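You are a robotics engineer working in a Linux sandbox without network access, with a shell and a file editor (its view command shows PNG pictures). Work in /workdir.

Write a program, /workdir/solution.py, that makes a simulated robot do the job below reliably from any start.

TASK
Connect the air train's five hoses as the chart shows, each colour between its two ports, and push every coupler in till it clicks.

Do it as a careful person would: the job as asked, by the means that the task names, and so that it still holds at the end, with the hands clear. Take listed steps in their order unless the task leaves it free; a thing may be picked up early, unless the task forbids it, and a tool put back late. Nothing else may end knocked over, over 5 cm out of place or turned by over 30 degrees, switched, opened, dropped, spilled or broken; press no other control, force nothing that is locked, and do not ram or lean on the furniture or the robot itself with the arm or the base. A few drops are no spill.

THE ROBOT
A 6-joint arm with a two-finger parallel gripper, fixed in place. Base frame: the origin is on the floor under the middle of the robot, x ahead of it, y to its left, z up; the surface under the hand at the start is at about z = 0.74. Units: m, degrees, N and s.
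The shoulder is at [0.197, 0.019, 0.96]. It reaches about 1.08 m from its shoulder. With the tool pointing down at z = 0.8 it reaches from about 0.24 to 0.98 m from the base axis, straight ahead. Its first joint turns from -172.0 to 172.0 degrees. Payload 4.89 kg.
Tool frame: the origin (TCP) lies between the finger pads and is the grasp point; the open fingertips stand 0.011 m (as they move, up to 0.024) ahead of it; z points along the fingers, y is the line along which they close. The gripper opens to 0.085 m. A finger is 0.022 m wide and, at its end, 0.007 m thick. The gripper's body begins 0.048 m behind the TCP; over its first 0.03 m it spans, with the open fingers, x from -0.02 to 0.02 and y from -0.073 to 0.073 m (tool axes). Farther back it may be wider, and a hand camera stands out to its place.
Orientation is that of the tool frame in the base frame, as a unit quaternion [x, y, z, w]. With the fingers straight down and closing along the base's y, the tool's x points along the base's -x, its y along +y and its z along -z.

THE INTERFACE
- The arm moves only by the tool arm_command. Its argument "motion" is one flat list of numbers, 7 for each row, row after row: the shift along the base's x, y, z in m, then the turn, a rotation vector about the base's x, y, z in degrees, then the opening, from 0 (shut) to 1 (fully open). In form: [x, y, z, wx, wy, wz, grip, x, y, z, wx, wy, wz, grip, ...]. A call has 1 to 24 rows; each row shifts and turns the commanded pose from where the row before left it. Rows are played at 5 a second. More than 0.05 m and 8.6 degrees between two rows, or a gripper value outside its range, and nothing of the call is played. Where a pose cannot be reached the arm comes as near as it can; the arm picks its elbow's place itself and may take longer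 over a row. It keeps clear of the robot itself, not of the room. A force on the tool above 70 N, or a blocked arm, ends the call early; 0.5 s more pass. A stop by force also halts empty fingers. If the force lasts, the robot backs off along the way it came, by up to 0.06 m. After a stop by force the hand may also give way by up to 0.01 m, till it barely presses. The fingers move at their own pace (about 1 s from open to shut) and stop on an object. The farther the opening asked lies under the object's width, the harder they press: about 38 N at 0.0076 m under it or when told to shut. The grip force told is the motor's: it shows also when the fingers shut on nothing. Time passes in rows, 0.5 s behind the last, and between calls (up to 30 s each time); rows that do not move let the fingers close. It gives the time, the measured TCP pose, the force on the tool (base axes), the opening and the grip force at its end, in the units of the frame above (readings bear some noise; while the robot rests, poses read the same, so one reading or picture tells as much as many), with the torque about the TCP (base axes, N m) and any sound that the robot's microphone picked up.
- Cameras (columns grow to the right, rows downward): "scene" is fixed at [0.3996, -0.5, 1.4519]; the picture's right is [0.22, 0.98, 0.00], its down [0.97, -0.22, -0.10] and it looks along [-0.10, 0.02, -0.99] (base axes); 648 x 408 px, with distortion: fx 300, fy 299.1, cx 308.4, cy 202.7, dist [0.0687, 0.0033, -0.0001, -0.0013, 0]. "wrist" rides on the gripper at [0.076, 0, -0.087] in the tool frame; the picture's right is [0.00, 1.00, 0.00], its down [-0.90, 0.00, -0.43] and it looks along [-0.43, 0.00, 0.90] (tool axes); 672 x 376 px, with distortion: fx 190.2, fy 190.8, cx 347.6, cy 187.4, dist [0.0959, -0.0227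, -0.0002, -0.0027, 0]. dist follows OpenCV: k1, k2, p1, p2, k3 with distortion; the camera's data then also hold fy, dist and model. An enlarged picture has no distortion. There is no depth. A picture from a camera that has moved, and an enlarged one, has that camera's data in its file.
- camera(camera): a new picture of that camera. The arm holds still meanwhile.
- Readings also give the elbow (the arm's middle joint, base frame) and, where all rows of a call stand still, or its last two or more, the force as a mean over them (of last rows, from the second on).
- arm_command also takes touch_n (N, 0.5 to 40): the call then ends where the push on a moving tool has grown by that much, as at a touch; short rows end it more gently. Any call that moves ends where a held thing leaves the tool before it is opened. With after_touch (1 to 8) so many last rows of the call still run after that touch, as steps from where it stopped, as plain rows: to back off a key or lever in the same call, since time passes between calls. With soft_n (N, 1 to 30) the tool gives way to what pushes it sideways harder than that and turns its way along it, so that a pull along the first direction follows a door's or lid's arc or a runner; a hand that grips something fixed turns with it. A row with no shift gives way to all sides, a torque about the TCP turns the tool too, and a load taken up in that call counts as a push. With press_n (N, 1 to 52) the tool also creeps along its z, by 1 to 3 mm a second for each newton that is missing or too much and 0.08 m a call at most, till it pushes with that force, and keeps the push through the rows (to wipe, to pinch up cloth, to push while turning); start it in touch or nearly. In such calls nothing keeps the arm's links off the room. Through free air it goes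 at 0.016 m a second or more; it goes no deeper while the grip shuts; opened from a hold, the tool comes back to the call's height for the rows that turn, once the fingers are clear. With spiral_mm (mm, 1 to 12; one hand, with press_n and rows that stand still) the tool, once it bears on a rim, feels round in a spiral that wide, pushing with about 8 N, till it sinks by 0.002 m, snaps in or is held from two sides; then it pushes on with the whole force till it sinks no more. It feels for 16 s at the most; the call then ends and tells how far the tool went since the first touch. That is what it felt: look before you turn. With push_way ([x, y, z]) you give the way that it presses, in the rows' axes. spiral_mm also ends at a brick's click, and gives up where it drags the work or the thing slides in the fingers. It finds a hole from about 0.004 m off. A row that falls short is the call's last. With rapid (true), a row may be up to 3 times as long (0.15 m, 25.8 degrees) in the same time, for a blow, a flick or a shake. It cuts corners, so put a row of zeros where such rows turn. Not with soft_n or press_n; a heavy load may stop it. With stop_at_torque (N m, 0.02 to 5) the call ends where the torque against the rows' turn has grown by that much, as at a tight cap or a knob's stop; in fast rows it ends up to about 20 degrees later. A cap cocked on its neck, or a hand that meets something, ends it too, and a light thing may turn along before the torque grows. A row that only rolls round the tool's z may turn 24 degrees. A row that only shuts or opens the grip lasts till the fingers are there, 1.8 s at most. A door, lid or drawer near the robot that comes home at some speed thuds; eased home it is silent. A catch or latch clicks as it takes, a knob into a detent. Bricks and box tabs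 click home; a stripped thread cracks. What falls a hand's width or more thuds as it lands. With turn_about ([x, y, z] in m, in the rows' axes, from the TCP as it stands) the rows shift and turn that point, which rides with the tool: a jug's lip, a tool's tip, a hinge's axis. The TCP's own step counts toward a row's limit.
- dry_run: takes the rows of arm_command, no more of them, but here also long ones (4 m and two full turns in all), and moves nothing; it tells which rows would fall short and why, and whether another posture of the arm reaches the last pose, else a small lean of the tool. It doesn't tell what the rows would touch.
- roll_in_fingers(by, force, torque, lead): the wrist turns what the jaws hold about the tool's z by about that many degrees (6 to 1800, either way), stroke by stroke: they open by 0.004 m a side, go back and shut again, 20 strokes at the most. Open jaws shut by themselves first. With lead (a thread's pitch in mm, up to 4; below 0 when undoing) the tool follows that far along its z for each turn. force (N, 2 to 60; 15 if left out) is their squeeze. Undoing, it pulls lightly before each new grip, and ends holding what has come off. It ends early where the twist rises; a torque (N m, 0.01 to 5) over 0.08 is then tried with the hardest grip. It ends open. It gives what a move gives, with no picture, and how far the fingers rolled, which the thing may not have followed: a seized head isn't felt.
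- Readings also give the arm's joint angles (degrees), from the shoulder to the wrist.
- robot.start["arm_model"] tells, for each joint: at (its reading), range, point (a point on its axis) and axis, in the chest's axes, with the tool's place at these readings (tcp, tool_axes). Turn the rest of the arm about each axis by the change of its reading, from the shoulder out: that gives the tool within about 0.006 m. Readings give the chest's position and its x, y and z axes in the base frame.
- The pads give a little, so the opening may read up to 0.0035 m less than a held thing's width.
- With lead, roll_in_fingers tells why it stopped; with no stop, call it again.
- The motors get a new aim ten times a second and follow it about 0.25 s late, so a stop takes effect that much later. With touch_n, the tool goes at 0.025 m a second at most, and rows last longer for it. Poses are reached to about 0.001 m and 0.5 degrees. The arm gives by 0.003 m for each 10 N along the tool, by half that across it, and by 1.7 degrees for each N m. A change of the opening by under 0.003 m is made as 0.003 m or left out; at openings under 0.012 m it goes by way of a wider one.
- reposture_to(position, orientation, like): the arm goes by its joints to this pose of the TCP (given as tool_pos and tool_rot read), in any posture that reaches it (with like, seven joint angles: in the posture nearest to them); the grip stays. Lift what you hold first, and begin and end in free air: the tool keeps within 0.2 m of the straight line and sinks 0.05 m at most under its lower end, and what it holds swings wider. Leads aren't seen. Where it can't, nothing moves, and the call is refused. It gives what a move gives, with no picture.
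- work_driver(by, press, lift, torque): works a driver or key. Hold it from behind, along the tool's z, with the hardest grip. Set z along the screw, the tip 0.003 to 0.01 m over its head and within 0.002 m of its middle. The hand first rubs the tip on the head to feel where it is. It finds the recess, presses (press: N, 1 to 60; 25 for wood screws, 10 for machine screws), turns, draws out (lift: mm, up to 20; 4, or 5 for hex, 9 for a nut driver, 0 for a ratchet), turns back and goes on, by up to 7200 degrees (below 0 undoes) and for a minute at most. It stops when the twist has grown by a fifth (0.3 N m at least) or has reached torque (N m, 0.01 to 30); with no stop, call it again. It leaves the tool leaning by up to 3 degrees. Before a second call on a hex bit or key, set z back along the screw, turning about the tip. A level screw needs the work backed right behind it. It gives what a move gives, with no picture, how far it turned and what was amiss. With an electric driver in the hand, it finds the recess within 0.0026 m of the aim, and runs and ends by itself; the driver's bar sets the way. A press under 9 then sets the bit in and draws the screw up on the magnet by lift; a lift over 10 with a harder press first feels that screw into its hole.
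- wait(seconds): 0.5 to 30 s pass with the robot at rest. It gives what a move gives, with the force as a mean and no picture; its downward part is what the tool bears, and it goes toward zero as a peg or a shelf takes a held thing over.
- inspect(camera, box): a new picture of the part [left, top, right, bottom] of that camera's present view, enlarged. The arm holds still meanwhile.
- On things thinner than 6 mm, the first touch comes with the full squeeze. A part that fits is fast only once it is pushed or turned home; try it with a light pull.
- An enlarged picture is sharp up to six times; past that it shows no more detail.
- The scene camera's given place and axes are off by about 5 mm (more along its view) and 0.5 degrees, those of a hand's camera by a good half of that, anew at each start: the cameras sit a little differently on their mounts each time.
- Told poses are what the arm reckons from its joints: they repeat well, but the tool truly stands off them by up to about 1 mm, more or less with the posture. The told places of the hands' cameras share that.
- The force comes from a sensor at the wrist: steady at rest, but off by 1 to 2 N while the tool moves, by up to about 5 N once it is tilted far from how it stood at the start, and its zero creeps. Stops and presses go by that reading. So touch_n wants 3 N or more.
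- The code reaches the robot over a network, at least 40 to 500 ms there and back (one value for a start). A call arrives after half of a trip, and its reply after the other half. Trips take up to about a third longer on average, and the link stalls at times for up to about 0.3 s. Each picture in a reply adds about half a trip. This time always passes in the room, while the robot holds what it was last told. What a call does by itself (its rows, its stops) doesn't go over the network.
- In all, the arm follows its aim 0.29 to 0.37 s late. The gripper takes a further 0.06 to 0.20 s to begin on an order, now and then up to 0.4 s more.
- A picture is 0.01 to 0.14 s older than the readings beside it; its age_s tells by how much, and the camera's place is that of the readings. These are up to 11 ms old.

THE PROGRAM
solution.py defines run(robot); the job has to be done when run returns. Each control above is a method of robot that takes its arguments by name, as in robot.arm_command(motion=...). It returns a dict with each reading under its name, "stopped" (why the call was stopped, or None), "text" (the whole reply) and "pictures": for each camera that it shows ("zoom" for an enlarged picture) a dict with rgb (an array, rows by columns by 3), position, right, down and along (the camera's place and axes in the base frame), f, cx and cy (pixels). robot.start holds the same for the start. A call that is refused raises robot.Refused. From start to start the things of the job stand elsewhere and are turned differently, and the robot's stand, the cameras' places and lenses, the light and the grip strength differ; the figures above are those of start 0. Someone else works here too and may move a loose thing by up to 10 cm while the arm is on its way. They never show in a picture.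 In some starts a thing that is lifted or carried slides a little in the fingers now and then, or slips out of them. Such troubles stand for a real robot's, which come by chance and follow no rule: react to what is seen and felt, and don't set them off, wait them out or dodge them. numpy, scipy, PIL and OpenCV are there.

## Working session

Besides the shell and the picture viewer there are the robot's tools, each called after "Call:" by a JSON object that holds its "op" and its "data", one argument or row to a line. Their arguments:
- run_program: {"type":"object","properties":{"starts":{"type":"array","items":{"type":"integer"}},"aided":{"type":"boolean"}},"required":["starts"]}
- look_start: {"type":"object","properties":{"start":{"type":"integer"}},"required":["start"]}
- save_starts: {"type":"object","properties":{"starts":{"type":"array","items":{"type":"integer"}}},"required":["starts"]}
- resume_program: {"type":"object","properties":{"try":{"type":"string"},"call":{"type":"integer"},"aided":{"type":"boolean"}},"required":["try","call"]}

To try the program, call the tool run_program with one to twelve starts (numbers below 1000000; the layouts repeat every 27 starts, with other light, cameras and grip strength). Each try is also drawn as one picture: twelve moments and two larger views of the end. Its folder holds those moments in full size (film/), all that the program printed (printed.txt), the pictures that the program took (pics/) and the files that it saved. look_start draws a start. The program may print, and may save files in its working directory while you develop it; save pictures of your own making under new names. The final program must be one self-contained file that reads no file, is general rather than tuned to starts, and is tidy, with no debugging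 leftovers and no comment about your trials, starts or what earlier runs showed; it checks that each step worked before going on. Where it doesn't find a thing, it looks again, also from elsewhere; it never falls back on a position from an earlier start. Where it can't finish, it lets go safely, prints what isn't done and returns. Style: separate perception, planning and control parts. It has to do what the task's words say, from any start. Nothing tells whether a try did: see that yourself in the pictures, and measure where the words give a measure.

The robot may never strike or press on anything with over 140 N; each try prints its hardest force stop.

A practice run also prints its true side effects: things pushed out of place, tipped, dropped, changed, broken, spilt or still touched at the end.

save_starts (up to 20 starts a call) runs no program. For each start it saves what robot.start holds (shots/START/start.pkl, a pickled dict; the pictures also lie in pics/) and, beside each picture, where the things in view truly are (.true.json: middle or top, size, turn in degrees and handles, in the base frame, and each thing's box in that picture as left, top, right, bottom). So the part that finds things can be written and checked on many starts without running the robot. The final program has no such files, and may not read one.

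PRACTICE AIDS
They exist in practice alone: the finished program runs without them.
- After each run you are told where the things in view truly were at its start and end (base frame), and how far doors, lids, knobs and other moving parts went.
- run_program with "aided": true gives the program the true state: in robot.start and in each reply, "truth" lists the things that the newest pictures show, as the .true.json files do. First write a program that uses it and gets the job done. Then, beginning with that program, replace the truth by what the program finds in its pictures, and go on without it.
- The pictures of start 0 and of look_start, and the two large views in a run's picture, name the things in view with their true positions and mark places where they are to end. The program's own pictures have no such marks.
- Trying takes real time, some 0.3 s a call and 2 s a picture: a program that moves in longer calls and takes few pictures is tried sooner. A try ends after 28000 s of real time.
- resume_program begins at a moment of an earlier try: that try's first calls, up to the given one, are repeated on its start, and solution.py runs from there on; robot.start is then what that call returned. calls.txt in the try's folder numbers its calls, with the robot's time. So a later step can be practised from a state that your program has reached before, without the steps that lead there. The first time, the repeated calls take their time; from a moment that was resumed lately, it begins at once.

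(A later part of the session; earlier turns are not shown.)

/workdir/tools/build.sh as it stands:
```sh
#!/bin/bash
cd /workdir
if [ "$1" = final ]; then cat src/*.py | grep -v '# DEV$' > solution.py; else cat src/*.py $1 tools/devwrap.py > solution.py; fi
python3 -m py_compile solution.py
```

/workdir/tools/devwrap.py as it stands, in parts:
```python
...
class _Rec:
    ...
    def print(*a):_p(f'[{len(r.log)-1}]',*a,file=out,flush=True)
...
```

View /workdir/view/seq779040.png

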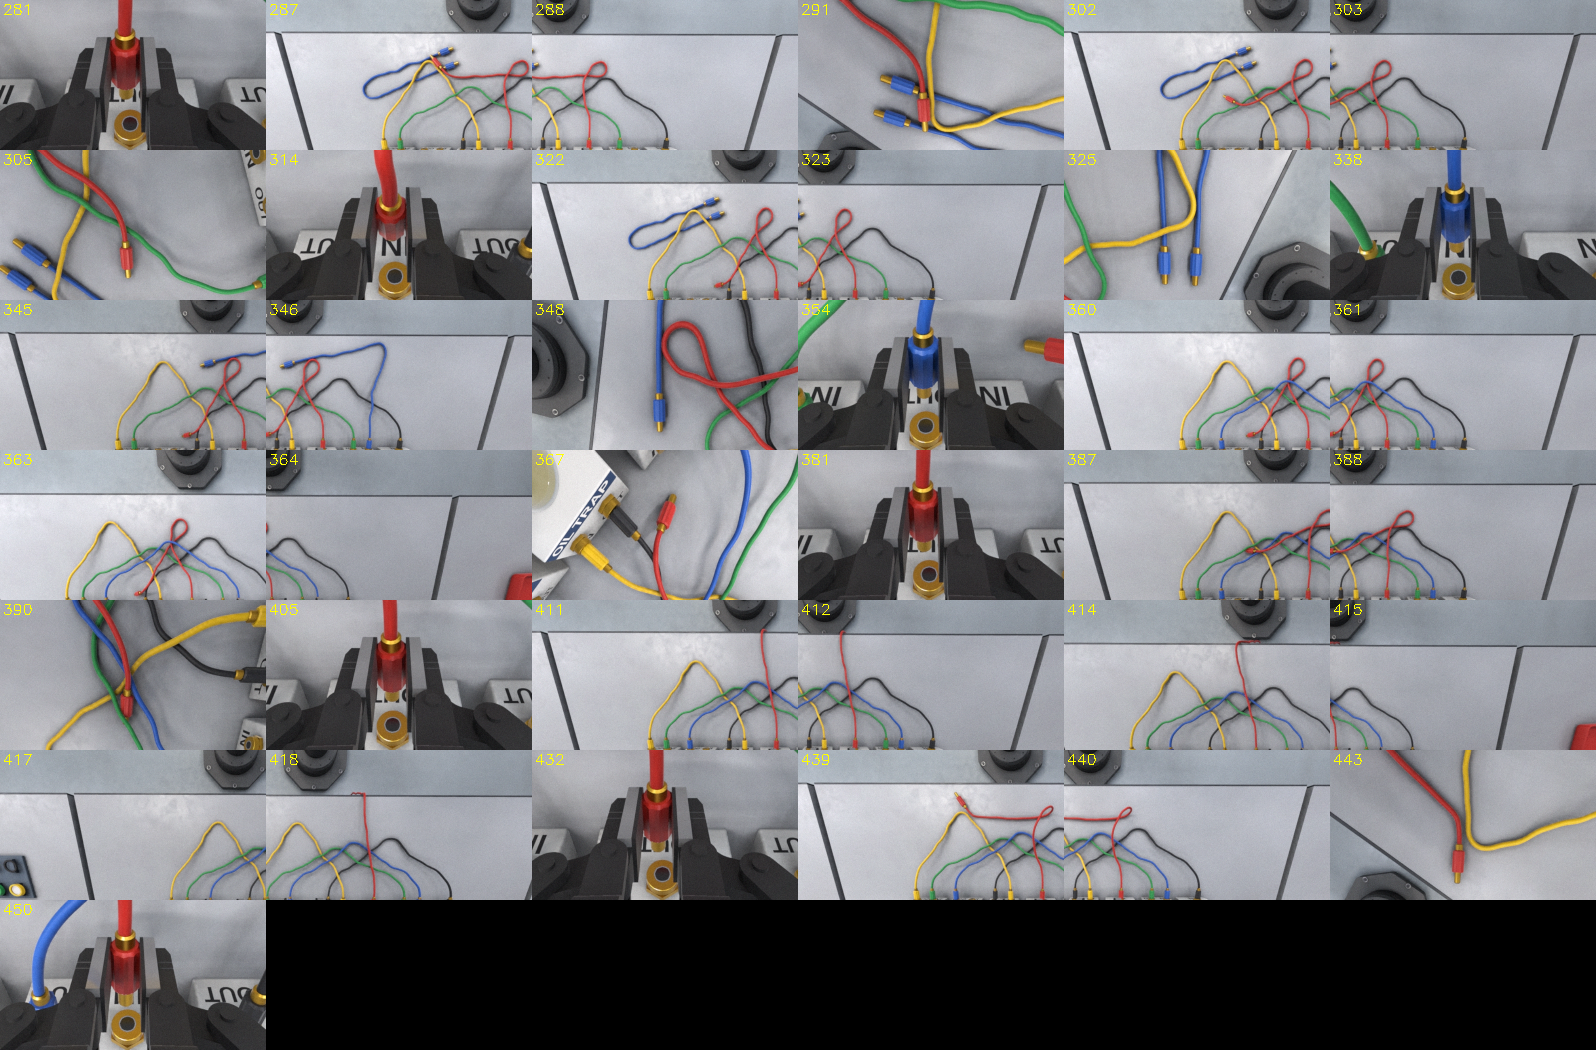

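Call:
{"op": "run_program", "data": {
  "starts": [868100,385584,383615,684126,160786,154959,793996,961913,534666,683491,986297,617910]
}}

```text
start 868100: the program ran to its end; ended at 637 s after 223 calls; force stops 0; side effects: none; picture: runs/037_start868100/film.png
truly, at the start (base frame, m): red hose middle [0.561, -0.293, 0.745]; red coupler middle [0.444, -0.403, 0.747], turned -42.0 degrees; red coupler middle [0.473, -0.423, 0.747], turned -42.0 degrees; blue hose middle [0.219, -0.666, 0.744]; blue coupler middle [0.303, -0.53, 0.747], turned -40.0 degrees; blue coupler middle [0.335, -0.557, 0.747], turned 141.0 degrees; green hose middle [0.788, -0.309, 0.744]; green coupler middle [0.652, -0.392, 0.747], turned 129.0 degrees; green coupler middle [0.678, -0.425, 0.747], turned -51.0 degrees; yellow hose middle [0.421, -0.641, 0.744]; yellow coupler middle [0.538, -0.532, 0.747], turned -57.0 degrees; yellow coupler middle [0.562, -0.566, 0.747], turned 127.0 degrees; black hose middle [0.612, -0.222, 0.744]; black coupler middle [0.471, -0.296, 0.747], turned 126.0 degrees; black coupler middle [0.514, -0.352, 0.747], turned -45.0 degrees
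truly, at the end (base frame, m): red hose middle [0.471, -0.484, 0.757]; red coupler middle [0.5, -0.664, 0.782], turned 44.0 degrees; red coupler middle [0.653, -0.512, 0.782], turned 38.0 degrees; blue hose middle [0.53, -0.474, 0.764]; blue coupler middle [0.755, -0.41, 0.782], turned -141.0 degrees; blue coupler middle [0.466, -0.698, 0.782], turned -141.0 degrees; green hose middle [0.493, -0.523, 0.761]; green coupler middle [0.415, -0.749, 0.782], turned 32.0 degrees; green coupler middle [0.72, -0.444, 0.782], turned 51.0 degrees; yellow hose middle [0.386, -0.581, 0.762]; yellow coupler middle [0.585, -0.58, 0.782], turned -137.0 degrees; yellow coupler middle [0.381, -0.783, 0.782], turned -135.0 degrees; black hose middle [0.6, -0.394, 0.764]; black coupler middle [0.551, -0.613, 0.782], turned -136.0 degrees; black coupler middle [0.823, -0.342, 0.782], turned -133.0 degrees
All five hoses are connected and clicked home.

start 385584: the program ran to its end; ended at 649 s after 238 calls; force stops 0; side effects: none; picture: runs/037_start385584/film.png
truly, at the start (base frame, m): red hose middle [0.565, -0.262, 0.744]; red coupler middle [0.506, -0.41, 0.747], turned -31.0 degrees; red coupler middle [0.547, -0.42, 0.747], turned -67.0 degrees; blue hose middle [0.223, -0.68, 0.744]; blue coupler middle [0.241, -0.522, 0.747], turned -15.0 degrees; blue coupler middle [0.282, -0.532, 0.747], turned 166.0 degrees; green hose middle [0.748, -0.351, 0.744]; green coupler middle [0.614, -0.437, 0.747], turned 131.0 degrees; green coupler middle [0.641, -0.469, 0.747], turned -50.0 degrees; yellow hose middle [0.264, -0.843, 0.744]; yellow coupler middle [0.361, -0.717, 0.747], turned -47.0 degrees; yellow coupler middle [0.391, -0.747, 0.747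], turned 136.0 degrees; black hose middle [0.539, -0.405, 0.746]; black coupler middle [0.388, -0.451, 0.747], turned 119.0 degrees; black coupler middle [0.405, -0.489, 0.747], turned 147.0 degrees
truly, at the end (base frame, m): red hose middle [0.399, -0.555, 0.762]; red coupler middle [0.429, -0.735, 0.782], turned 40.0 degrees; red coupler middle [0.582, -0.582, 0.782], turned -133.0 degrees; blue hose middle [0.458, -0.545, 0.764]; blue coupler middle [0.684, -0.481, 0.782], turned 60.0 degrees; blue coupler middle [0.396, -0.769, 0.782], turned 155.0 degrees; green hose middle [0.423, -0.593, 0.764]; green coupler middle [0.345, -0.82, 0.782], turned 39.0 degrees; green coupler middle [0.65, -0.515, 0.782], turned -133.0 degrees; yellow hose middle [0.314, -0.653, 0.758]; yellow coupler middle [0.514, -0.65, 0.782], turned 50.0 degrees; yellow coupler middle [0.311, -0.854, 0.782], turned -138.0 degrees; black hose middle [0.528, -0.461, 0.761]; black coupler middle [0.48, -0.684, 0.782], turned 38.0 degrees; black coupler middle [0.752, -0.413, 0.782], turned -134.0 degrees
All five hoses are connected and clicked home.

start 383615: the program ran to its end; ended at 857 s after 335 calls; force stops 0; side effects: none; picture: runs/037_start383615/film.png
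truly, at the start (base frame, m): red hose middle [0.569, -0.419, 0.744]; red coupler middle [0.449, -0.524, 0.747], turned -42.0 degrees; red coupler middle [0.481, -0.552, 0.747], turned 140.0 degrees; blue hose middle [0.203, -0.701, 0.745]; blue coupler middle [0.23, -0.544, 0.747], turned 165.0 degrees; blue coupler middle [0.267, -0.556, 0.747], turned 161.0 degrees; green hose middle [0.678, -0.401, 0.744]; green coupler middle [0.563, -0.512, 0.747], turned 142.0 degrees; green coupler middle [0.595, -0.538, 0.747], turned -39.0 degrees; yellow hose middle [0.274, -0.733, 0.745]; yellow coupler middle [0.404, -0.639, 0.747], turned 120.0 degrees; yellow coupler middle [0.419, -0.671, 0.747], turned 118.0 degrees; black hose middle [0.609, -0.213, 0.744]; black coupler middle [0.476, -0.3, 0.747], turned 131.0 degrees; black coupler middle [0.503, -0.332, 0.747], turned -50.0 degrees
truly, at the end (base frame, m): red hose middle [0.402, -0.554, 0.757]; red coupler middle [0.43, -0.735, 0.782], turned -27.0 degrees; red coupler middle [0.582, -0.582, 0.782], turned -132.0 degrees; blue hose middle [0.458, -0.543, 0.767]; blue coupler middle [0.684, -0.481, 0.782], turned 41.0 degrees; blue coupler middle [0.396, -0.769, 0.782], turned -137.0 degrees; green hose middle [0.423, -0.592, 0.767]; green coupler middle [0.345, -0.82, 0.782], turned 32.0 degrees; green coupler middle [0.65, -0.515, 0.782], turned -133.0 degrees; yellow hose middle [0.314, -0.654, 0.758]; yellow coupler middle [0.514, -0.65, 0.782], turned 48.0 degrees; yellow coupler middle [0.311, -0.854, 0.782], turned 48.0 degrees; black hose middle [0.531, -0.463, 0.763]; black coupler middle [0.481, -0.684, 0.782], turned 48.0 degrees; black coupler middle [0.752, -0.413, 0.782], turned -133.0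 degrees
Trying again: the fingers came down on something.
Trying again: the fingers closed on the wrong thing.
Trying again: the black hose slipped out.
All five hoses are connected and clicked home.

start 684126: the program ran to its end; ended at 698 s after 251 calls; force stops 0; side effects: none; picture: runs/037_start684126/film.png
truly, at the start (base frame, m): red hose middle [0.571, -0.2, 0.745]; red coupler middle [0.456, -0.31, 0.747], turned -43.0 degrees; red coupler middle [0.47, -0.318, 0.747], turned -44.0 degrees; blue hose middle [0.256, -0.474, 0.744]; blue coupler middle [0.301, -0.321, 0.747], turned -24.0 degrees; blue coupler middle [0.339, -0.338, 0.747], turned 156.0 degrees; green hose middle [0.613, -0.241, 0.745]; green coupler middle [0.519, -0.371, 0.747], turned -29.0 degrees; green coupler middle [0.552, -0.386, 0.747], turned -31.0 degrees; yellow hose middle [0.283, -0.606, 0.744]; yellow coupler middle [0.412, -0.512, 0.747], turned -63.0 degrees; yellow coupler middle [0.432, -0.549, 0.747], turned 120.0 degrees; black hose middle [0.591, -0.044, 0.744]; black coupler middle [0.484, -0.163, 0.747], turned 146.0 degrees; black coupler middle [0.519, -0.187, 0.747], turned -35.0 degrees
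truly, at the end (base frame, m): red hose middle [0.436, -0.376, 0.761]; red coupler middle [0.465, -0.558, 0.782], turned -71.0 degrees; red coupler middle [0.618, -0.406, 0.782], turned -135.0 degrees; blue hose middle [0.494, -0.367, 0.769]; blue coupler middle [0.719, -0.304, 0.782], turned -137.0 degrees; blue coupler middle [0.431, -0.592, 0.782], turned -127.0 degrees; green hose middle [0.458, -0.414, 0.765]; green coupler middle [0.38, -0.643, 0.782], turned 42.0 degrees; green coupler middle [0.685, -0.338, 0.782], turned -129.0 degrees; yellow hose middle [0.348, -0.478, 0.759]; yellow coupler middle [0.549, -0.474, 0.782], turned 42.0 degrees; yellow coupler middle [0.346, -0.677, 0.782], turned -139.0 degrees; black hose middle [0.567, -0.287, 0.759]; black coupler middle [0.516, -0.507, 0.782], turned -130.0 degrees; black coupler middle [0.787, -0.236, 0.782], turned -129.0 degrees
All five hoses are connected and clicked home.

start 160786: the program ran to its end; ended at 841 s after 299 calls; force stops 0; side effects: none; picture: runs/037_start160786/film.png
truly, at the start (base frame, m): red hose middle [0.604, -0.12, 0.744]; red coupler middle [0.551, -0.27, 0.747], turned 177.0 degrees; red coupler middle [0.592, -0.279, 0.747], turned -15.0 degrees; blue hose middle [0.286, -0.584, 0.744]; blue coupler middle [0.323, -0.429, 0.747], turned -21.0 degrees; blue coupler middle [0.362, -0.444, 0.747], turned 160.0 degrees; green hose middle [0.708, -0.249, 0.744]; green coupler middle [0.634, -0.39, 0.747], turned 160.0 degrees; green coupler middle [0.673, -0.405, 0.747], turned -21.0 degrees; yellow hose middle [0.304, -0.776, 0.744]; yellow coupler middle [0.366, -0.632, 0.747], turned 159.0 degrees; yellow coupler middle [0.404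, -0.65, 0.747], turned 160.0 degrees; black hose middle [0.619, -0.254, 0.748]; black coupler middle [0.467, -0.289, 0.747], turned 109.0 degrees; black coupler middle [0.48, -0.329, 0.747], turned 110.0 degrees
truly, at the end (base frame, m): red hose middle [0.433, -0.449, 0.763]; red coupler middle [0.465, -0.629, 0.782], turned -133.0 degrees; red coupler middle [0.618, -0.476, 0.782], turned -138.0 degrees; blue hose middle [0.494, -0.438, 0.765]; blue coupler middle [0.719, -0.375, 0.782], turned 47.0 degrees; blue coupler middle [0.431, -0.663, 0.782], turned -137.0 degrees; green hose middle [0.458, -0.487, 0.766]; green coupler middle [0.38, -0.714, 0.782], turned -130.0 degrees; green coupler middle [0.685, -0.409, 0.782], turned -133.0 degrees; yellow hose middle [0.35, -0.542, 0.759]; yellow coupler middle [0.549, -0.544, 0.782], turned 79.0 degrees; yellow coupler middle [0.346, -0.748, 0.782], turned -136.0 degrees; black hose middle [0.562, -0.356, 0.759]; black coupler middle [0.516, -0.578, 0.782], turned -123.0 degrees; black coupler middle [0.787, -0.307, 0.782], turned -133.0 degrees
All five hoses are connected and clicked home.

start 154959: the program ran to its end; ended at 646 s after 224 calls; force stops 0; side effects: none; picture: runs/037_start154959/film.png
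truly, at the start (base frame, m): red hose middle [0.619, -0.435, 0.76]; red coupler middle [0.472, -0.481, 0.747], turned -72.0 degrees; red coupler middle [0.485, -0.521, 0.747], turned -73.0 degrees; blue hose middle [0.131, -0.483, 0.73]; blue coupler middle [0.285, -0.44, 0.748], turned 92.0 degrees; blue coupler middle [0.285, -0.484, 0.748], turned 91.0 degrees; green hose middle [0.721, -0.322, 0.744]; green coupler middle [0.57, -0.371, 0.747], turned 116.0 degrees; green coupler middle [0.588, -0.409, 0.747], turned -65.0 degrees; yellow hose middle [0.241, -0.519, 0.744]; yellow coupler middle [0.373, -0.43, 0.747], turned -63.0 degrees; yellow coupler middle [0.391, -0.467, 0.747], turned 120.0 degrees; black hose middle [0.643, -0.195, 0.744]; black coupler middle [0.487, -0.23, 0.747], turned 111.0 degrees; black coupler middle [0.502, -0.269, 0.747], turned -70.0 degrees
truly, at the end (base frame, m): red hose middle [0.418, -0.469, 0.767]; red coupler middle [0.43, -0.664, 0.782], turned 46.0 degrees; red coupler middle [0.582, -0.512, 0.782], turned -134.0 degrees; blue hose middle [0.459, -0.475, 0.762]; blue coupler middle [0.683, -0.41, 0.782], turned 48.0 degrees; blue coupler middle [0.396, -0.698, 0.782], turned -140.0 degrees; green hose middle [0.423, -0.521, 0.765]; green coupler middle [0.345, -0.749, 0.782], turned 44.0 degrees; green coupler middle [0.65, -0.444, 0.782], turned 45.0 degrees; yellow hose middle [0.314, -0.583, 0.758]; yellow coupler middle [0.514, -0.58, 0.782], turned 48.0 degrees; yellow coupler middle [0.311, -0.783, 0.782], turned -148.0 degrees; black hose middle [0.529, -0.392, 0.779]; black coupler middle [0.481, -0.613, 0.782], turned 129.0 degrees; black coupler middle [0.752, -0.342, 0.782], turned -134.0 degrees
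All five hoses are connected and clicked home.

start 793996: the program ran to its end; ended at 775 s after 249 calls; force stops 0; side effects: none; picture: runs/037_start793996/film.png
truly, at the start (base frame, m): red hose middle [0.529, -0.319, 0.744]; red coupler middle [0.432, -0.444, 0.747], turned 150.0 degrees; red coupler middle [0.468, -0.466, 0.747], turned -28.0 degrees; blue hose middle [0.224, -0.656, 0.744]; blue coupler middle [0.284, -0.508, 0.747], turned -30.0 degrees; blue coupler middle [0.32, -0.529, 0.747], turned 151.0 degrees; green hose middle [0.665, -0.413, 0.744]; green coupler middle [0.52, -0.478, 0.747], turned 122.0 degrees; green coupler middle [0.542, -0.514, 0.747], turned -58.0 degrees; yellow hose middle [0.378, -0.771, 0.778]; yellow coupler middle [0.408, -0.625, 0.747], turned 158.0 degrees; yellow coupler middle [0.447, -0.64, 0.747], turned 161.0 degrees; black hose middle [0.58, -0.237, 0.746]; black coupler middle [0.436, -0.314, 0.747], turned 119.0 degrees; black coupler middle [0.493, -0.376, 0.748], turned 12.0 degrees
truly, at the end (base frame, m): red hose middle [0.434, -0.52, 0.761]; red coupler middle [0.465, -0.7, 0.782], turned -127.0 degrees; red coupler middle [0.617, -0.547, 0.782], turned -133.0 degrees; blue hose middle [0.494, -0.508, 0.769]; blue coupler middle [0.719, -0.445, 0.782], turned -149.0 degrees; blue coupler middle [0.431, -0.734, 0.782], turned -131.0 degrees; green hose middle [0.458, -0.558, 0.765]; green coupler middle [0.38, -0.784, 0.782], turned -133.0 degrees; green coupler middle [0.685, -0.479, 0.782], turned -134.0 degrees; yellow hose middle [0.343, -0.619, 0.765]; yellow coupler middle [0.549, -0.615, 0.782], turned 47.0 degrees; yellow coupler middle [0.346, -0.818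, 0.782], turned -137.0 degrees; black hose middle [0.566, -0.428, 0.759]; black coupler middle [0.516, -0.649, 0.782], turned -130.0 degrees; black coupler middle [0.787, -0.378, 0.782], turned -109.0 degrees
All five hoses are connected and clicked home.

start 961913: the program ran to its end; ended at 692 s after 248 calls; force stops 0; side effects: none; picture: runs/037_start961913/film.png
truly, at the start (base frame, m): red hose middle [0.712, -0.364, 0.744]; red coupler middle [0.553, -0.362, 0.747], turned -85.0 degrees; red coupler middle [0.558, -0.404, 0.747], turned 98.0 degrees; blue hose middle [0.236, -0.526, 0.743]; blue coupler middle [0.366, -0.435, 0.747], turned -64.0 degrees; blue coupler middle [0.386, -0.472, 0.747], turned 118.0 degrees; green hose middle [0.601, -0.344, 0.75]; green coupler middle [0.522, -0.479, 0.748], turned -9.0 degrees; green coupler middle [0.56, -0.496, 0.747], turned -24.0 degrees; yellow hose middle [0.211, -0.721, 0.744]; yellow coupler middle [0.353, -0.648, 0.747], turned -72.0 degrees; yellow coupler middle [0.367, -0.687, 0.747], turned 111.0 degrees; black hose middle [0.611, -0.295, 0.744]; black coupler middle [0.458, -0.338, 0.747], turned 114.0 degrees; black coupler middle [0.475, -0.377, 0.747], turned -67.0 degrees
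truly, at the end (base frame, m): red hose middle [0.399, -0.556, 0.761]; red coupler middle [0.429, -0.735, 0.782], turned 46.0 degrees; blue hose middle [0.459, -0.545, 0.76]; blue coupler middle [0.683, -0.481, 0.782], turned -153.0 degrees; blue coupler middle [0.396, -0.769, 0.782], turned 52.0 degrees; green hose middle [0.419, -0.59, 0.765]; green coupler middle [0.345, -0.82, 0.782], turned 41.0 degrees; green coupler middle [0.65, -0.515, 0.782], turned 37.0 degrees; yellow hose middle [0.314, -0.654, 0.758]; yellow coupler middle [0.514, -0.65, 0.782], turned -143.0 degrees; yellow coupler middle [0.311, -0.854, 0.782], turned -156.0 degrees; black hose middle [0.531, -0.463, 0.763]; black coupler middle [0.752, -0.413, 0.782], turned -123.0 degrees
All five hoses are connected and clicked home.

start 534666: the program ran to its end; ended at 859 s after 303 calls; force stops 0; side effects: none; picture: runs/037_start534666/film.png
truly, at the start (base frame, m): red hose middle [0.61, -0.237, 0.746]; red coupler middle [0.492, -0.309, 0.747], turned 103.0 degrees; red coupler middle [0.498, -0.351, 0.748], turned 37.0 degrees; blue hose middle [0.232, -0.348, 0.742]; blue coupler middle [0.363, -0.256, 0.747], turned 115.0 degrees; blue coupler middle [0.382, -0.294, 0.747], turned 117.0 degrees; green hose middle [0.603, -0.278, 0.744]; green coupler middle [0.521, -0.415, 0.747], turned 158.0 degrees; green coupler middle [0.56, -0.431, 0.747], turned -24.0 degrees; yellow hose middle [0.323, -0.537, 0.744]; yellow coupler middle [0.468, -0.47, 0.747], turned -75.0 degrees; yellow coupler middle [0.48, -0.511, 0.747], turned 108.0 degrees; black hose middle [0.616, -0.002, 0.743]; black coupler middle [0.525, -0.132, 0.747], turned -28.0 degrees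; black coupler middle [0.562, -0.152, 0.747], turned -27.0 degrees
truly, at the end (base frame, m): red hose middle [0.482, -0.385, 0.803]; red coupler middle [0.465, -0.558, 0.782], turned 27.0 degrees; red coupler middle [0.618, -0.406, 0.782], turned -124.0 degrees; blue hose middle [0.495, -0.368, 0.761]; blue coupler middle [0.719, -0.304, 0.782], turned 47.0 degrees; blue coupler middle [0.431, -0.592, 0.782], turned 45.0 degrees; green hose middle [0.458, -0.41, 0.777]; green coupler middle [0.38, -0.643, 0.782], turned -134.0 degrees; green coupler middle [0.685, -0.338, 0.782], turned -136.0 degrees; yellow hose middle [0.349, -0.476, 0.762]; yellow coupler middle [0.55, -0.474, 0.782], turned 44.0 degrees; yellow coupler middle [0.346, -0.677, 0.782], turned -142.0 degrees; black hose middle [0.565, -0.286, 0.761]; black coupler middle [0.516, -0.507, 0.782], turned 27.0 degrees; black coupler middle [0.787, -0.236, 0.782], turned -132.0 degrees
Trying again: the green hose is caught.
All five hoses are connected and clicked home.

start 683491: the program ran to its end; ended at 750 s after 279 calls; force stops 0; side effects: none; picture: runs/037_start683491/film.png
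truly, at the start (base frame, m): red hose middle [0.708, -0.34, 0.744]; red coupler middle [0.546, -0.354, 0.747], turned 103.0 degrees; red coupler middle [0.562, -0.4, 0.747], turned 107.0 degrees; blue hose middle [0.383, -0.475, 0.744]; blue coupler middle [0.434, -0.325, 0.747], turned -27.0 degrees; blue coupler middle [0.472, -0.343, 0.747], turned 154.0 degrees; green hose middle [0.703, -0.42, 0.745]; green coupler middle [0.569, -0.504, 0.747], turned 131.0 degrees; green coupler middle [0.587, -0.529, 0.747], turned 125.0 degrees; yellow hose middle [0.414, -0.708, 0.744]; yellow coupler middle [0.443, -0.555, 0.747], turned -25.0 degrees; yellow coupler middle [0.484, -0.562, 0.747], turned 174.0 degrees; black hose middle [0.694, -0.241, 0.744]; black coupler middle [0.536, -0.257, 0.747], turned 104.0 degrees; black coupler middle [0.545, -0.297, 0.747], turned -77.0 degrees
truly, at the end (base frame, m): red hose middle [0.507, -0.447, 0.759]; red coupler middle [0.535, -0.629, 0.782], turned 35.0 degrees; red coupler middle [0.688, -0.476, 0.782], turned 37.0 degrees; blue hose middle [0.565, -0.437, 0.769]; blue coupler middle [0.79, -0.374, 0.782], turned -152.0 degrees; blue coupler middle [0.502, -0.663, 0.782], turned 85.0 degrees; green hose middle [0.529, -0.487, 0.761]; green coupler middle [0.451, -0.714, 0.782], turned -134.0 degrees; green coupler middle [0.756, -0.408, 0.782], turned -132.0 degrees; yellow hose middle [0.424, -0.544, 0.76]; yellow coupler middle [0.62, -0.544, 0.782], turned 47.0 degrees; yellow coupler middle [0.417, -0.748, 0.782], turned -139.0 degrees; black hose middle [0.636, -0.358, 0.763]; black coupler middle [0.587, -0.578, 0.782], turned -134.0 degrees; black coupler middle [0.858, -0.307, 0.782], turned -134.0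 degrees
Trying again: the fingers closed on the wrong thing.
Trying again: the fingers closed on the wrong thing.
All five hoses are connected and clicked home.

start 986297: the program ran to its end; ended at 1018 s after 418 calls; force stops 2, the hardest at 70 N; side effects: none; picture: runs/037_start986297/film.png
truly, at the start (base frame, m): red hose middle [0.629, -0.25, 0.746]; red coupler middle [0.577, -0.401, 0.747], turned -12.0 degrees; red coupler middle [0.613, -0.407, 0.747], turned -7.0 degrees; blue hose middle [0.406, -0.418, 0.744]; blue coupler middle [0.442, -0.262, 0.747], turned -21.0 degrees; blue coupler middle [0.481, -0.277, 0.747], turned 160.0 degrees; green hose middle [0.863, -0.173, 0.745]; green coupler middle [0.757, -0.289, 0.748], turned 111.0 degrees; green coupler middle [0.768, -0.3, 0.747], turned -43.0 degrees; yellow hose middle [0.466, -0.596, 0.744]; yellow coupler middle [0.535, -0.456, 0.747], turned -53.0 degrees; yellow coupler middle [0.573, -0.475, 0.747], turned 157.0 degrees; black hose middle [0.716, -0.224, 0.745]; black coupler middle [0.558, -0.266, 0.748], turned -21.0 degrees; black coupler middle [0.591, -0.318, 0.753], turned -170.0 degrees
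truly, at the end (base frame, m): red hose middle [0.511, -0.374, 0.763]; red coupler middle [0.688, -0.406, 0.782], turned 25.0 degrees; red coupler middle [0.535, -0.558, 0.782], turned 43.0 degrees; blue hose middle [0.56, -0.368, 0.77]; blue coupler middle [0.79, -0.304, 0.782], turned 44.0 degrees; blue coupler middle [0.502, -0.592, 0.782], turned 44.0 degrees; green hose middle [0.526, -0.414, 0.764]; green coupler middle [0.451, -0.642, 0.782], turned 45.0 degrees; green coupler middle [0.755, -0.338, 0.782], turned -127.0 degrees; yellow hose middle [0.422, -0.474, 0.758]; yellow coupler middle [0.62, -0.474, 0.782], turned 90.0 degrees; yellow coupler middle [0.416, -0.676, 0.782], turned -132.0 degrees; black hose middle [0.636, -0.292, 0.762]; black coupler middle [0.586, -0.507, 0.782], turned 46.0 degrees; black coupler middle [0.858, -0.236, 0.782], turned 44.0 degrees
Trying again: the fingers came down on something.
Trying again: the black coupler didn't go into oil trap out.
Trying again: the blue hose is caught.
Trying again: the blue hose is caught.
Trying again: the blue hose is caught.
All five hoses are connected and clicked home.

start 617910: the program ran to its end; ended at 796 s after 301 calls; force stops 0; side effects: none; picture: runs/037_start617910/film.png
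truly, at the start (base frame, m): red hose middle [0.541, -0.257, 0.744]; red coupler middle [0.454, -0.391, 0.747], turned -30.0 degrees; red coupler middle [0.492, -0.409, 0.747], turned 155.0 degrees; blue hose middle [0.322, -0.434, 0.744]; blue coupler middle [0.33, -0.274, 0.747], turned -11.0 degrees; blue coupler middle [0.372, -0.282, 0.747], turned 170.0 degrees; green hose middle [0.674, -0.181, 0.744]; green coupler middle [0.546, -0.276, 0.748], turned 44.0 degrees; green coupler middle [0.575, -0.305, 0.747], turned -46.0 degrees; yellow hose middle [0.272, -0.587, 0.745]; yellow coupler middle [0.368, -0.462, 0.748], turned 9.0 degrees; yellow coupler middle [0.407, -0.497, 0.747], turned -53.0 degrees; black hose middle [0.532, -0.105, 0.744]; black coupler middle [0.432, -0.229, 0.747], turned 149.0 degrees; black coupler middle [0.468, -0.25, 0.747], turned -32.0 degrees
truly, at the end (base frame, m): red hose middle [0.398, -0.343, 0.761]; red coupler middle [0.429, -0.523, 0.782], turned -134.0 degrees; red coupler middle [0.582, -0.37, 0.782], turned -133.0 degrees; blue hose middle [0.459, -0.333, 0.761]; blue coupler middle [0.684, -0.269, 0.782], turned 47.0 degrees; blue coupler middle [0.396, -0.557, 0.782], turned 46.0 degrees; green hose middle [0.422, -0.38, 0.765]; green coupler middle [0.345, -0.608, 0.782], turned 40.0 degrees; green coupler middle [0.65, -0.303, 0.782], turned -132.0 degrees; yellow hose middle [0.314, -0.441, 0.757]; yellow coupler middle [0.514, -0.438, 0.782], turned -137.0 degrees; yellow coupler middle [0.311, -0.642, 0.782], turned -143.0 degrees; black hose middle [0.529, -0.252, 0.764]; black coupler middle [0.48, -0.472, 0.782], turned -135.0 degrees; black coupler middle [0.752, -0.201, 0.782], turned -132.0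 degrees
Trying again: the fingers came down on something.
All five hoses are connected and clicked home.
```

```bash
cd /workdir; d=runs/037_start986297; ls $d; cat $d/printed.txt; head -5 $d/calls.txt; grep -v -E 'arm_command$|inspect$|dry_run$' $d/calls.txt | head; ls $d/film; ls $d/pics | grep png | grep -v zoom | tr '\n' ' ' | cut -c1-1500; cat $d/pics/$(ls $d/pics | grep json | grep -v true | sed -n 30p)
```

```text
calls.txt
film
film.png
pics
printed.txt
solution.py
Trying again: the fingers came down on something.
Trying again: the black coupler didn't go into oil trap out.
Trying again: the blue hose is caught.
Trying again: the blue hose is caught.
Trying again: the blue hose is caught.
All five hoses are connected and clicked home.
1 1.7 s arm_command
2 1.7 s inspect
3 5.5 s arm_command
4 5.5 s inspect
5 8.2 s arm_command
00_0s.png
01_46s.png
02_77s.png
03_116s.png
04_172s.png
05_250s.png
06_314s.png
07_445s.png
08_622s.png
09_819s.png
10_912s.png
11_1018s.png
000_scene.png 000_wrist.png 
{"position": [0.3473, -0.5389, 0.8671], "right": [0.7081, 0.7061, 0.0004], "down": [0.5537, -0.5557, 0.6202], "along": [0.438, -0.4389, -0.7845], "f": 697.7, "cx": 335.0, "cy": 11.7, "age_s": 0.048}
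```

View /workdir/runs/037_start986297/film.png

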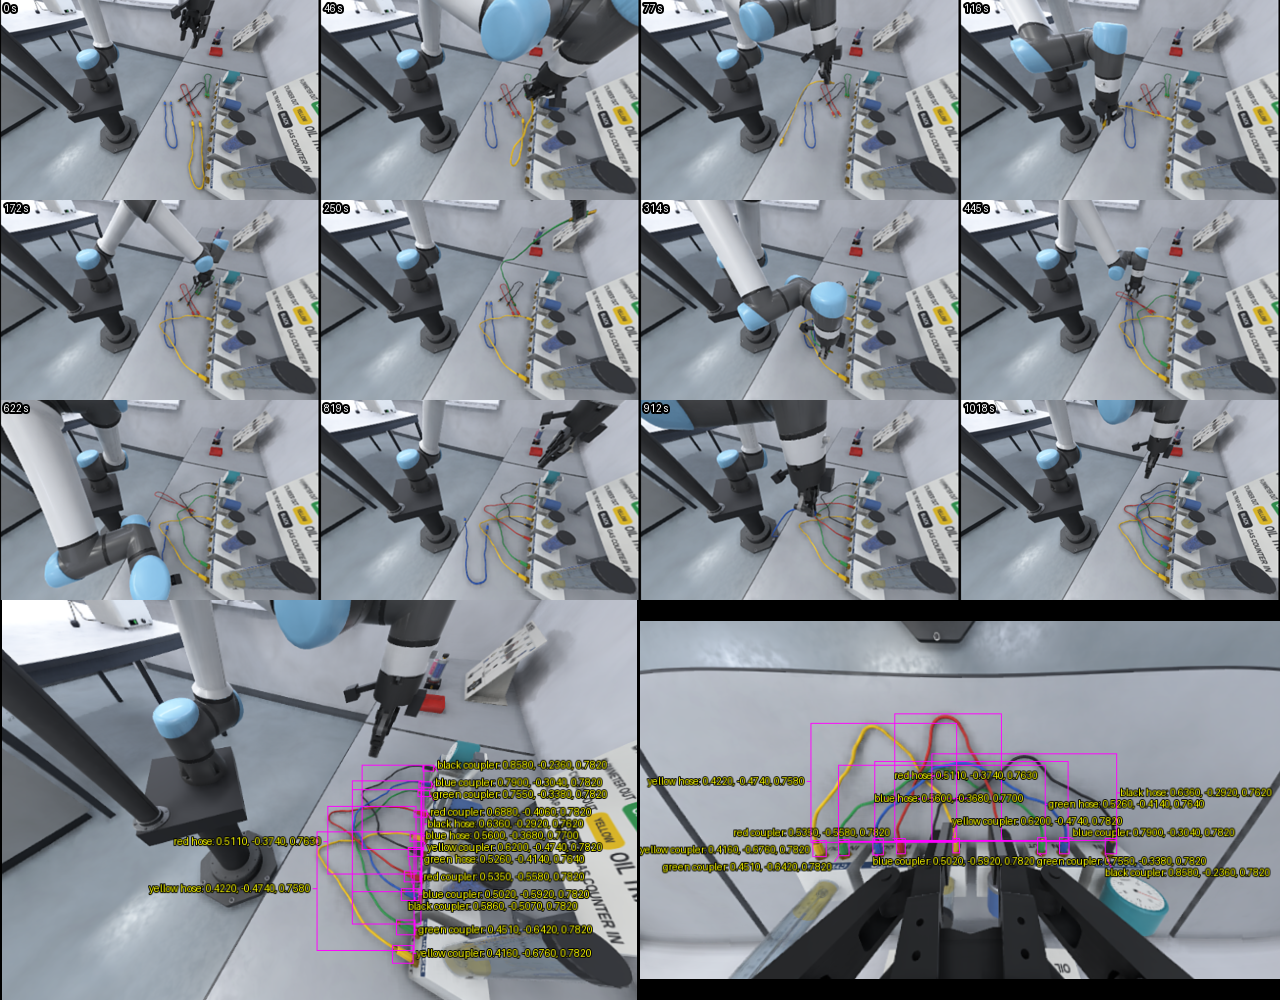

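```bash
cd /workdir; tools/build.sh
```

```text
(no output)
```

Call:
{"op": "run_program", "data": {
  "starts": [986297]
}}

```text
start 986297: the program ran to its end; ended at 804 s after 309 calls; force stops 0; side effects: none; picture: runs/038_start986297/film.png
truly, at the start (base frame, m): red hose middle [0.629, -0.25, 0.746]; red coupler middle [0.577, -0.401, 0.747], turned -12.0 degrees; red coupler middle [0.613, -0.407, 0.747], turned -7.0 degrees; blue hose middle [0.406, -0.418, 0.744]; blue coupler middle [0.442, -0.262, 0.747], turned -21.0 degrees; blue coupler middle [0.481, -0.277, 0.747], turned 160.0 degrees; green hose middle [0.863, -0.173, 0.745]; green coupler middle [0.757, -0.289, 0.748], turned 111.0 degrees; green coupler middle [0.768, -0.3, 0.747], turned -43.0 degrees; yellow hose middle [0.466, -0.596, 0.744]; yellow coupler middle [0.535, -0.456, 0.747], turned -53.0 degrees; yellow coupler middle [0.573, -0.475, 0.747], turned 157.0 degrees; black hose middle [0.716, -0.224, 0.745]; black coupler middle [0.558, -0.266, 0.748], turned -21.0 degrees; black coupler middle [0.591, -0.318, 0.753], turned -170.0 degrees
truly, at the end (base frame, m): red hose middle [0.506, -0.378, 0.766]; red coupler middle [0.688, -0.406, 0.782], turned 8.0 degrees; red coupler middle [0.535, -0.558, 0.782], turned -112.0 degrees; blue hose middle [0.565, -0.367, 0.764]; blue coupler middle [0.79, -0.304, 0.782], turned -138.0 degrees; blue coupler middle [0.502, -0.592, 0.782], turned -135.0 degrees; green hose middle [0.529, -0.416, 0.763]; green coupler middle [0.451, -0.643, 0.782], turned 23.0 degrees; green coupler middle [0.756, -0.338, 0.782], turned -132.0 degrees; yellow hose middle [0.424, -0.474, 0.758]; yellow coupler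 middle [0.62, -0.474, 0.782], turned 56.0 degrees; yellow coupler middle [0.417, -0.677, 0.782], turned -138.0 degrees; black hose middle [0.656, -0.306, 0.765]; black coupler middle [0.857, -0.236, 0.782], turned 48.0 degrees; black coupler middle [0.587, -0.507, 0.782], turned 43.0 degrees
[309] All five hoses are connected and clicked home.
[309] cpu 38.6
```

```bash
cd /workdir; cp /tmp/final_v9.py solution.py; python3 - <<'E'
import cv2,glob,numpy as np,json
d='/workdir/runs/037_start986297'
calls=[l.split() for l in open(d+'/calls.txt')]
insp=[int(c[0]) for c in calls if c[3]=='inspect']
fs=sorted(glob.glob(d+'/pics/*zoom*.png'))
print(len(insp),len(fs))
ims=[]
for k,f in zip(insp,fs):
    if k<40 or k>392: continue
    im=cv2.resize(cv2.imread(f),(200,112));cv2.putText(im,str(k),(2,14),0,0.5,(0,255,255),1);ims.append(im)
while len(ims)%8:ims.append(ims[0]*0)
cv2.imwrite('/workdir/view/seq986297.png',np.vstack([np.hstack(ims[i:i+8]) for i in range(0,len(ims),8)]))
t0=0;s=''
for c in calls:
    t=float(c[1])
    if c[3]=='inspect': s+=f' [{c[0]}]'
    elif c[3]=='dry_run': s+=' d'
    else: s+=f' {t-t0:.0f}'
    t0=t
print(s)
E
```

```text
94 94
 2 [2] 4 [4] 3 [6] 3 [8] 3 [10] 3 [12] 3 [14] [15] 10 [17] 3 2 1 d 10 3 4 10 8 6 4 [29] 2 7 1 1 3 [35] [36] 7 [38] 2 2 2 8 5 1 [45] 2 6 1 1 4 [51] [52] 6 [54] 5 2 3 1 3 [60] [61] 7 [63] 3 1 3 1 2 1 2 3 1 1 1 2 3 1 1 1 2 3 1 2 1 2 4 1 1 1 1 4 [92] [93] 6 [95] 3 2 1 d 10 3 4 10 8 6 3 1 [108] 2 10 1 1 3 [114] [115] 5 [117] 3 2 1 10 3 6 1 [125] 2 6 1 1 3 [131] [132] 7 [134] 3 2 2 11 1 2 1 1 6 [144] [145] 7 [147] 3 2 2 d 10 3 5 10 5 6 4 [159] 2 4 1 1 4 [165] [166] 5 [168] 3 2 3 1 1 1 2 3 1 1 1 2 1 10 5 [184] 2 6 2 1 [189] 2 10 2 1 [194] 2 6 2 1 3 2 1 2 1 1 3 [206] [207] 6 [209] 3 2 1 4 4 [215] 2 4 1 1 3 [221] [222] 6 [224] 2 2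 1 d 10 3 4 2 1 1 4 [236] [237] 5 [239] 6 4 [242] 2 2 1 8 1 1 1 1 6 [252] [253] 6 [255] 2 2 1 d 7 2 2 1 1 4 [266] [267] 4 [269] 3 2 1 8 1 2 1 1 3 [279] [280] 5 [282] 3 2 1 8 1 2 1 1 3 [292] [293] 5 [295] 3 2 1 d 10 3 1 10 8 6 4 [307] 2 5 1 1 3 [313] [314] 5 [316] 2 2 2 7 6 1 [323] 2 6 1 1 3 [329] [330] 6 [332] 2 2 1 d 6 2 2 1 1 4 [343] [344] 6 [346] 6 1 1 [350] 2 2 1 5 1 1 1 1 5 [360] [361] 6 [363] 2 2 1 d 10 3 4 10 10 1 6 4 [376] 2 6 1 1 3 [382] [383] 4 [385] 2 2 1 10 5 [391] 2 5 1 1 4 [397] 2 [399] 2 [401] 2 [403] 2 [405] 2 [407] 2 [409] 2 [411] 2 [413] 2 [415] 1 1 3
```

View /workdir/view/seq986297.png

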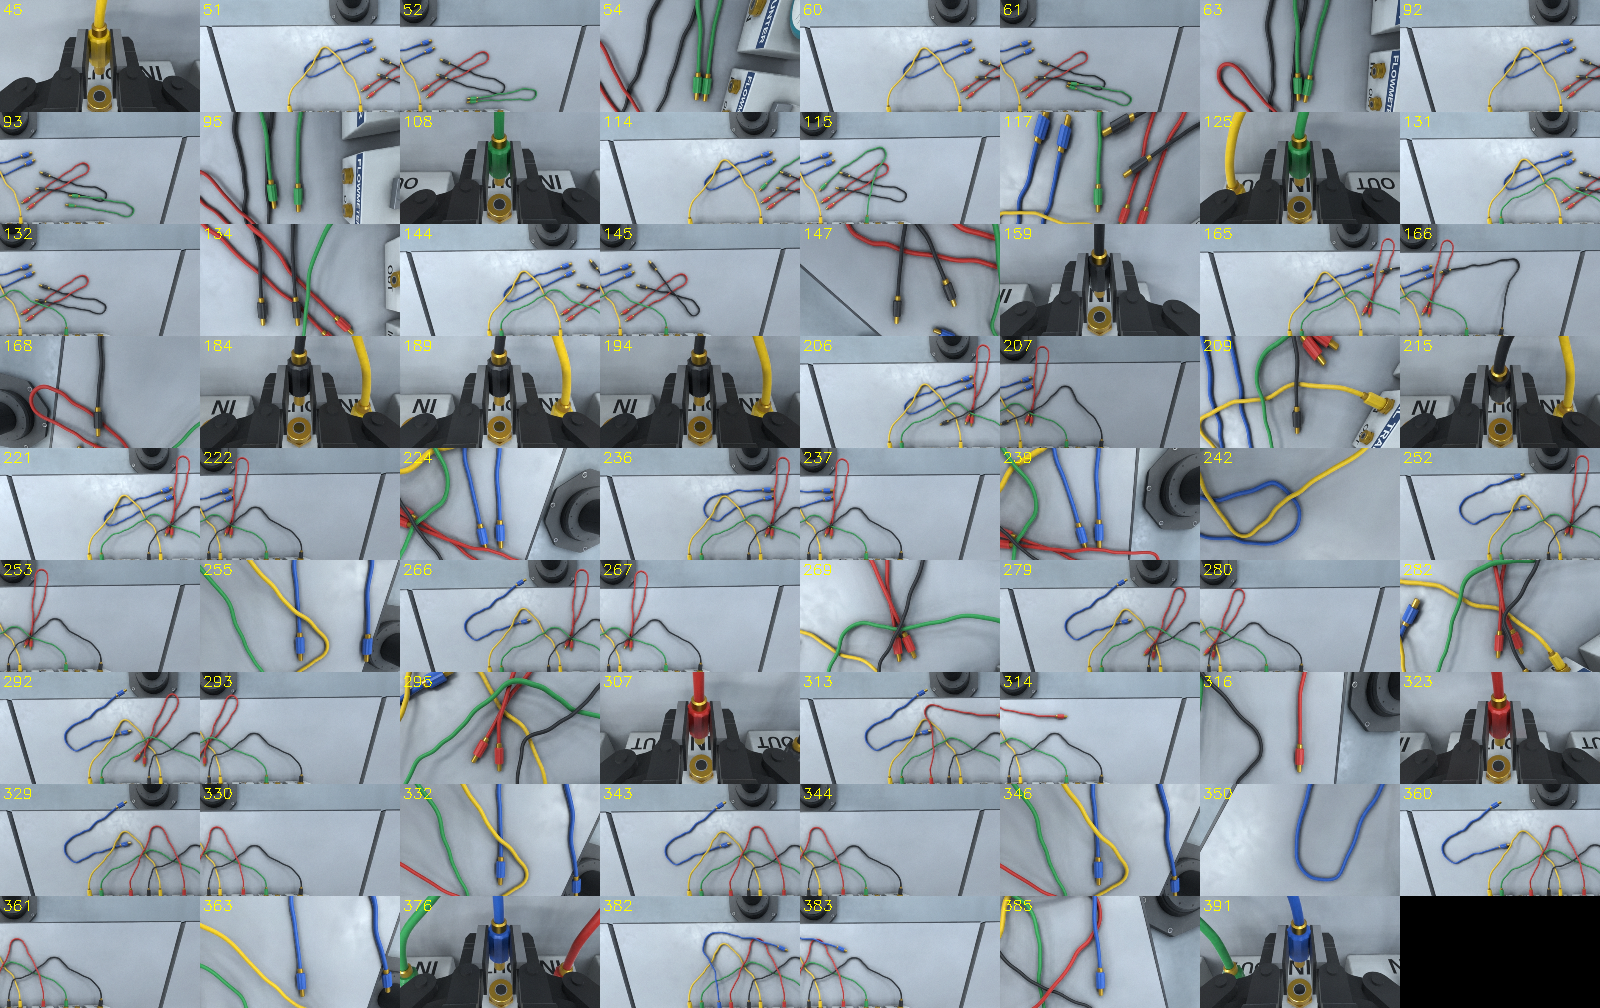

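```bash
cd /workdir; cat > solution.py <<'E'
def run(robot):
    print(robot.start["text"][:900])
E
```

```text
(no output)
```

Call:
{"op": "resume_program", "data": {
  "try": "runs/037_start986297",
  "call": 191
}}

```text
start 986297: the program ran to its end; ended at 498 s after 0 calls; force stops 1, the hardest at 70 N; side effects: black hose a is still touched; picture: runs/039_start986297/film.png
truly, at the start (base frame, m): red hose middle [0.629, -0.25, 0.746]; red coupler middle [0.577, -0.401, 0.747], turned -12.0 degrees; red coupler middle [0.613, -0.407, 0.747], turned -7.0 degrees; blue hose middle [0.406, -0.418, 0.744]; blue coupler middle [0.442, -0.262, 0.747], turned -21.0 degrees; blue coupler middle [0.481, -0.277, 0.747], turned 160.0 degrees; green hose middle [0.863, -0.173, 0.745]; green coupler middle [0.757, -0.289, 0.748], turned 111.0 degrees; green coupler middle [0.768, -0.3, 0.747], turned -43.0 degrees; yellow hose middle [0.466, -0.596, 0.744]; yellow coupler middle [0.535, -0.456, 0.747], turned -53.0 degrees; yellow coupler middle [0.573, -0.475, 0.747], turned 157.0 degrees; black hose middle [0.716, -0.224, 0.745]; black coupler middle [0.558, -0.266, 0.748], turned -21.0 degrees; black coupler middle [0.591, -0.318, 0.753], turned -170.0 degrees
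truly, at the end (base frame, m): red hose middle [0.493, -0.243, 0.746]; red coupler middle [0.566, -0.38, 0.748], turned 142.0 degrees; red coupler middle [0.584, -0.372, 0.748], turned 35.0 degrees; blue hose middle [0.403, -0.417, 0.744]; blue coupler middle [0.453, -0.267, 0.748], turned -30.0 degrees; green hose middle [0.528, -0.415, 0.766]; green coupler middle [0.451, -0.643, 0.782], turned 53.0 degrees; green coupler middle [0.756, -0.338, 0.782], turned -127.0 degrees; yellow hose middle [0.423, -0.473, 0.761]; yellow coupler middle [0.62, -0.474, 0.782], turned 58.0 degrees; yellow coupler middle [0.417, -0.677, 0.782], turned -134.0 degrees; black hose middle [0.636, -0.285, 0.762]; black coupler middle [0.584, -0.505, 0.782], turned -152.0 degrees
time: 498.1
tool_pos: [0.5836, -0.5032, 0.8019]
tool_rot: [0.385, 0.919, -0.038, 0.073]
contact_force: [-1.3, 1.4, 2.6]
mean force: [-7.88, 6.19, 1.74]
moment: [-0.04, -0.11, 0.03]
finger_gap: 0.0148
finger_force: 41.0
joint angles: [-54.8, 41.0, 0.0, 90.0, 140.4, 89.3, -9.2]
elbow: [0.227, -0.224, 1.281]
joints allow a turn about the tool's z of: [180.0, -160.0]
the tool went since the first touch: [0.0078, -0.0071, 0.0037]
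chest position: [-0.0002, 0.0002, 0.9601]
chest axes: [[1.0, 0.0, 0.0], [0.0, 1.0, -0.0001], [0.0, 0.0001, 1.0]]
stops so far: 1, the hardest at 70 N
stopped in row 1: it sank and bears again, or is held from two sides; the commanded pose is now the measured one
```

Call:
{"op": "resume_program", "data": {
  "try": "runs/037_start986297",
  "call": 348
}}

```text
start 986297: the program ran to its end; ended at 861 s after 0 calls; force stops 1, the hardest at 70 N; side effects: none; picture: runs/040_start986297/film.png
truly, at the start (base frame, m): red hose middle [0.629, -0.25, 0.746]; red coupler middle [0.577, -0.401, 0.747], turned -12.0 degrees; red coupler middle [0.613, -0.407, 0.747], turned -7.0 degrees; blue hose middle [0.406, -0.418, 0.744]; blue coupler middle [0.442, -0.262, 0.747], turned -21.0 degrees; blue coupler middle [0.481, -0.277, 0.747], turned 160.0 degrees; green hose middle [0.863, -0.173, 0.745]; green coupler middle [0.757, -0.289, 0.748], turned 111.0 degrees; green coupler middle [0.768, -0.3, 0.747], turned -43.0 degrees; yellow hose middle [0.466, -0.596, 0.744]; yellow coupler middle [0.535, -0.456, 0.747], turned -53.0 degrees; yellow coupler middle [0.573, -0.475, 0.747], turned 157.0 degrees; black hose middle [0.716, -0.224, 0.745]; black coupler middle [0.558, -0.266, 0.748], turned -21.0 degrees; black coupler middle [0.591, -0.318, 0.753], turned -170.0 degrees
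truly, at the end (base frame, m): red hose middle [0.511, -0.374, 0.764]; red coupler middle [0.688, -0.406, 0.782], turned 13.0 degrees; red coupler middle [0.535, -0.558, 0.782], turned 43.0 degrees; blue hose middle [0.277, -0.526, 0.744]; blue coupler middle [0.384, -0.431, 0.748], turned 150.0 degrees; green hose middle [0.525, -0.414, 0.765]; green coupler middle [0.451, -0.642, 0.782], turned 59.0 degrees; green coupler middle [0.755, -0.338, 0.782], turned -128.0 degrees; yellow hose middle [0.422, -0.473, 0.764]; yellow coupler middle [0.62, -0.474, 0.782], turned 91.0 degrees; yellow coupler middle [0.416, -0.676, 0.782], turned -124.0 degrees; black hose middle [0.636, -0.292, 0.762]; black coupler middle [0.586, -0.507, 0.782], turned 46.0 degrees; black coupler middle [0.858, -0.236, 0.782], turned 44.0 degrees
time: 861.4
tool_pos: [0.2133, -0.6621, 0.9043]
tool_rot: [0.725, 0.688, 0.004, 0.0]
contact_force: [-0.3, 0.5, 1.0]
mean force: [-0.19, 0.32, 0.77]
moment: [-0.08, -0.04, 0.02]
finger_gap: 0.0224
finger_force: 0.1
joint angles: [-88.5, 30.9, 0.0, 86.2, 116.8, 89.6, 4.5]
elbow: [0.073, -0.218, 1.325]
joints allow a turn about the tool's z of: [170.0, -180.0]
chest position: [-0.0002, 0.0002, 0.9601]
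chest axes: [[1.0, 0.0, 0.0], [0.0, 1.0, 0.0], [0.0, 0.0, 1.0]]
stops so far: 2, the hardest at 70 N
```

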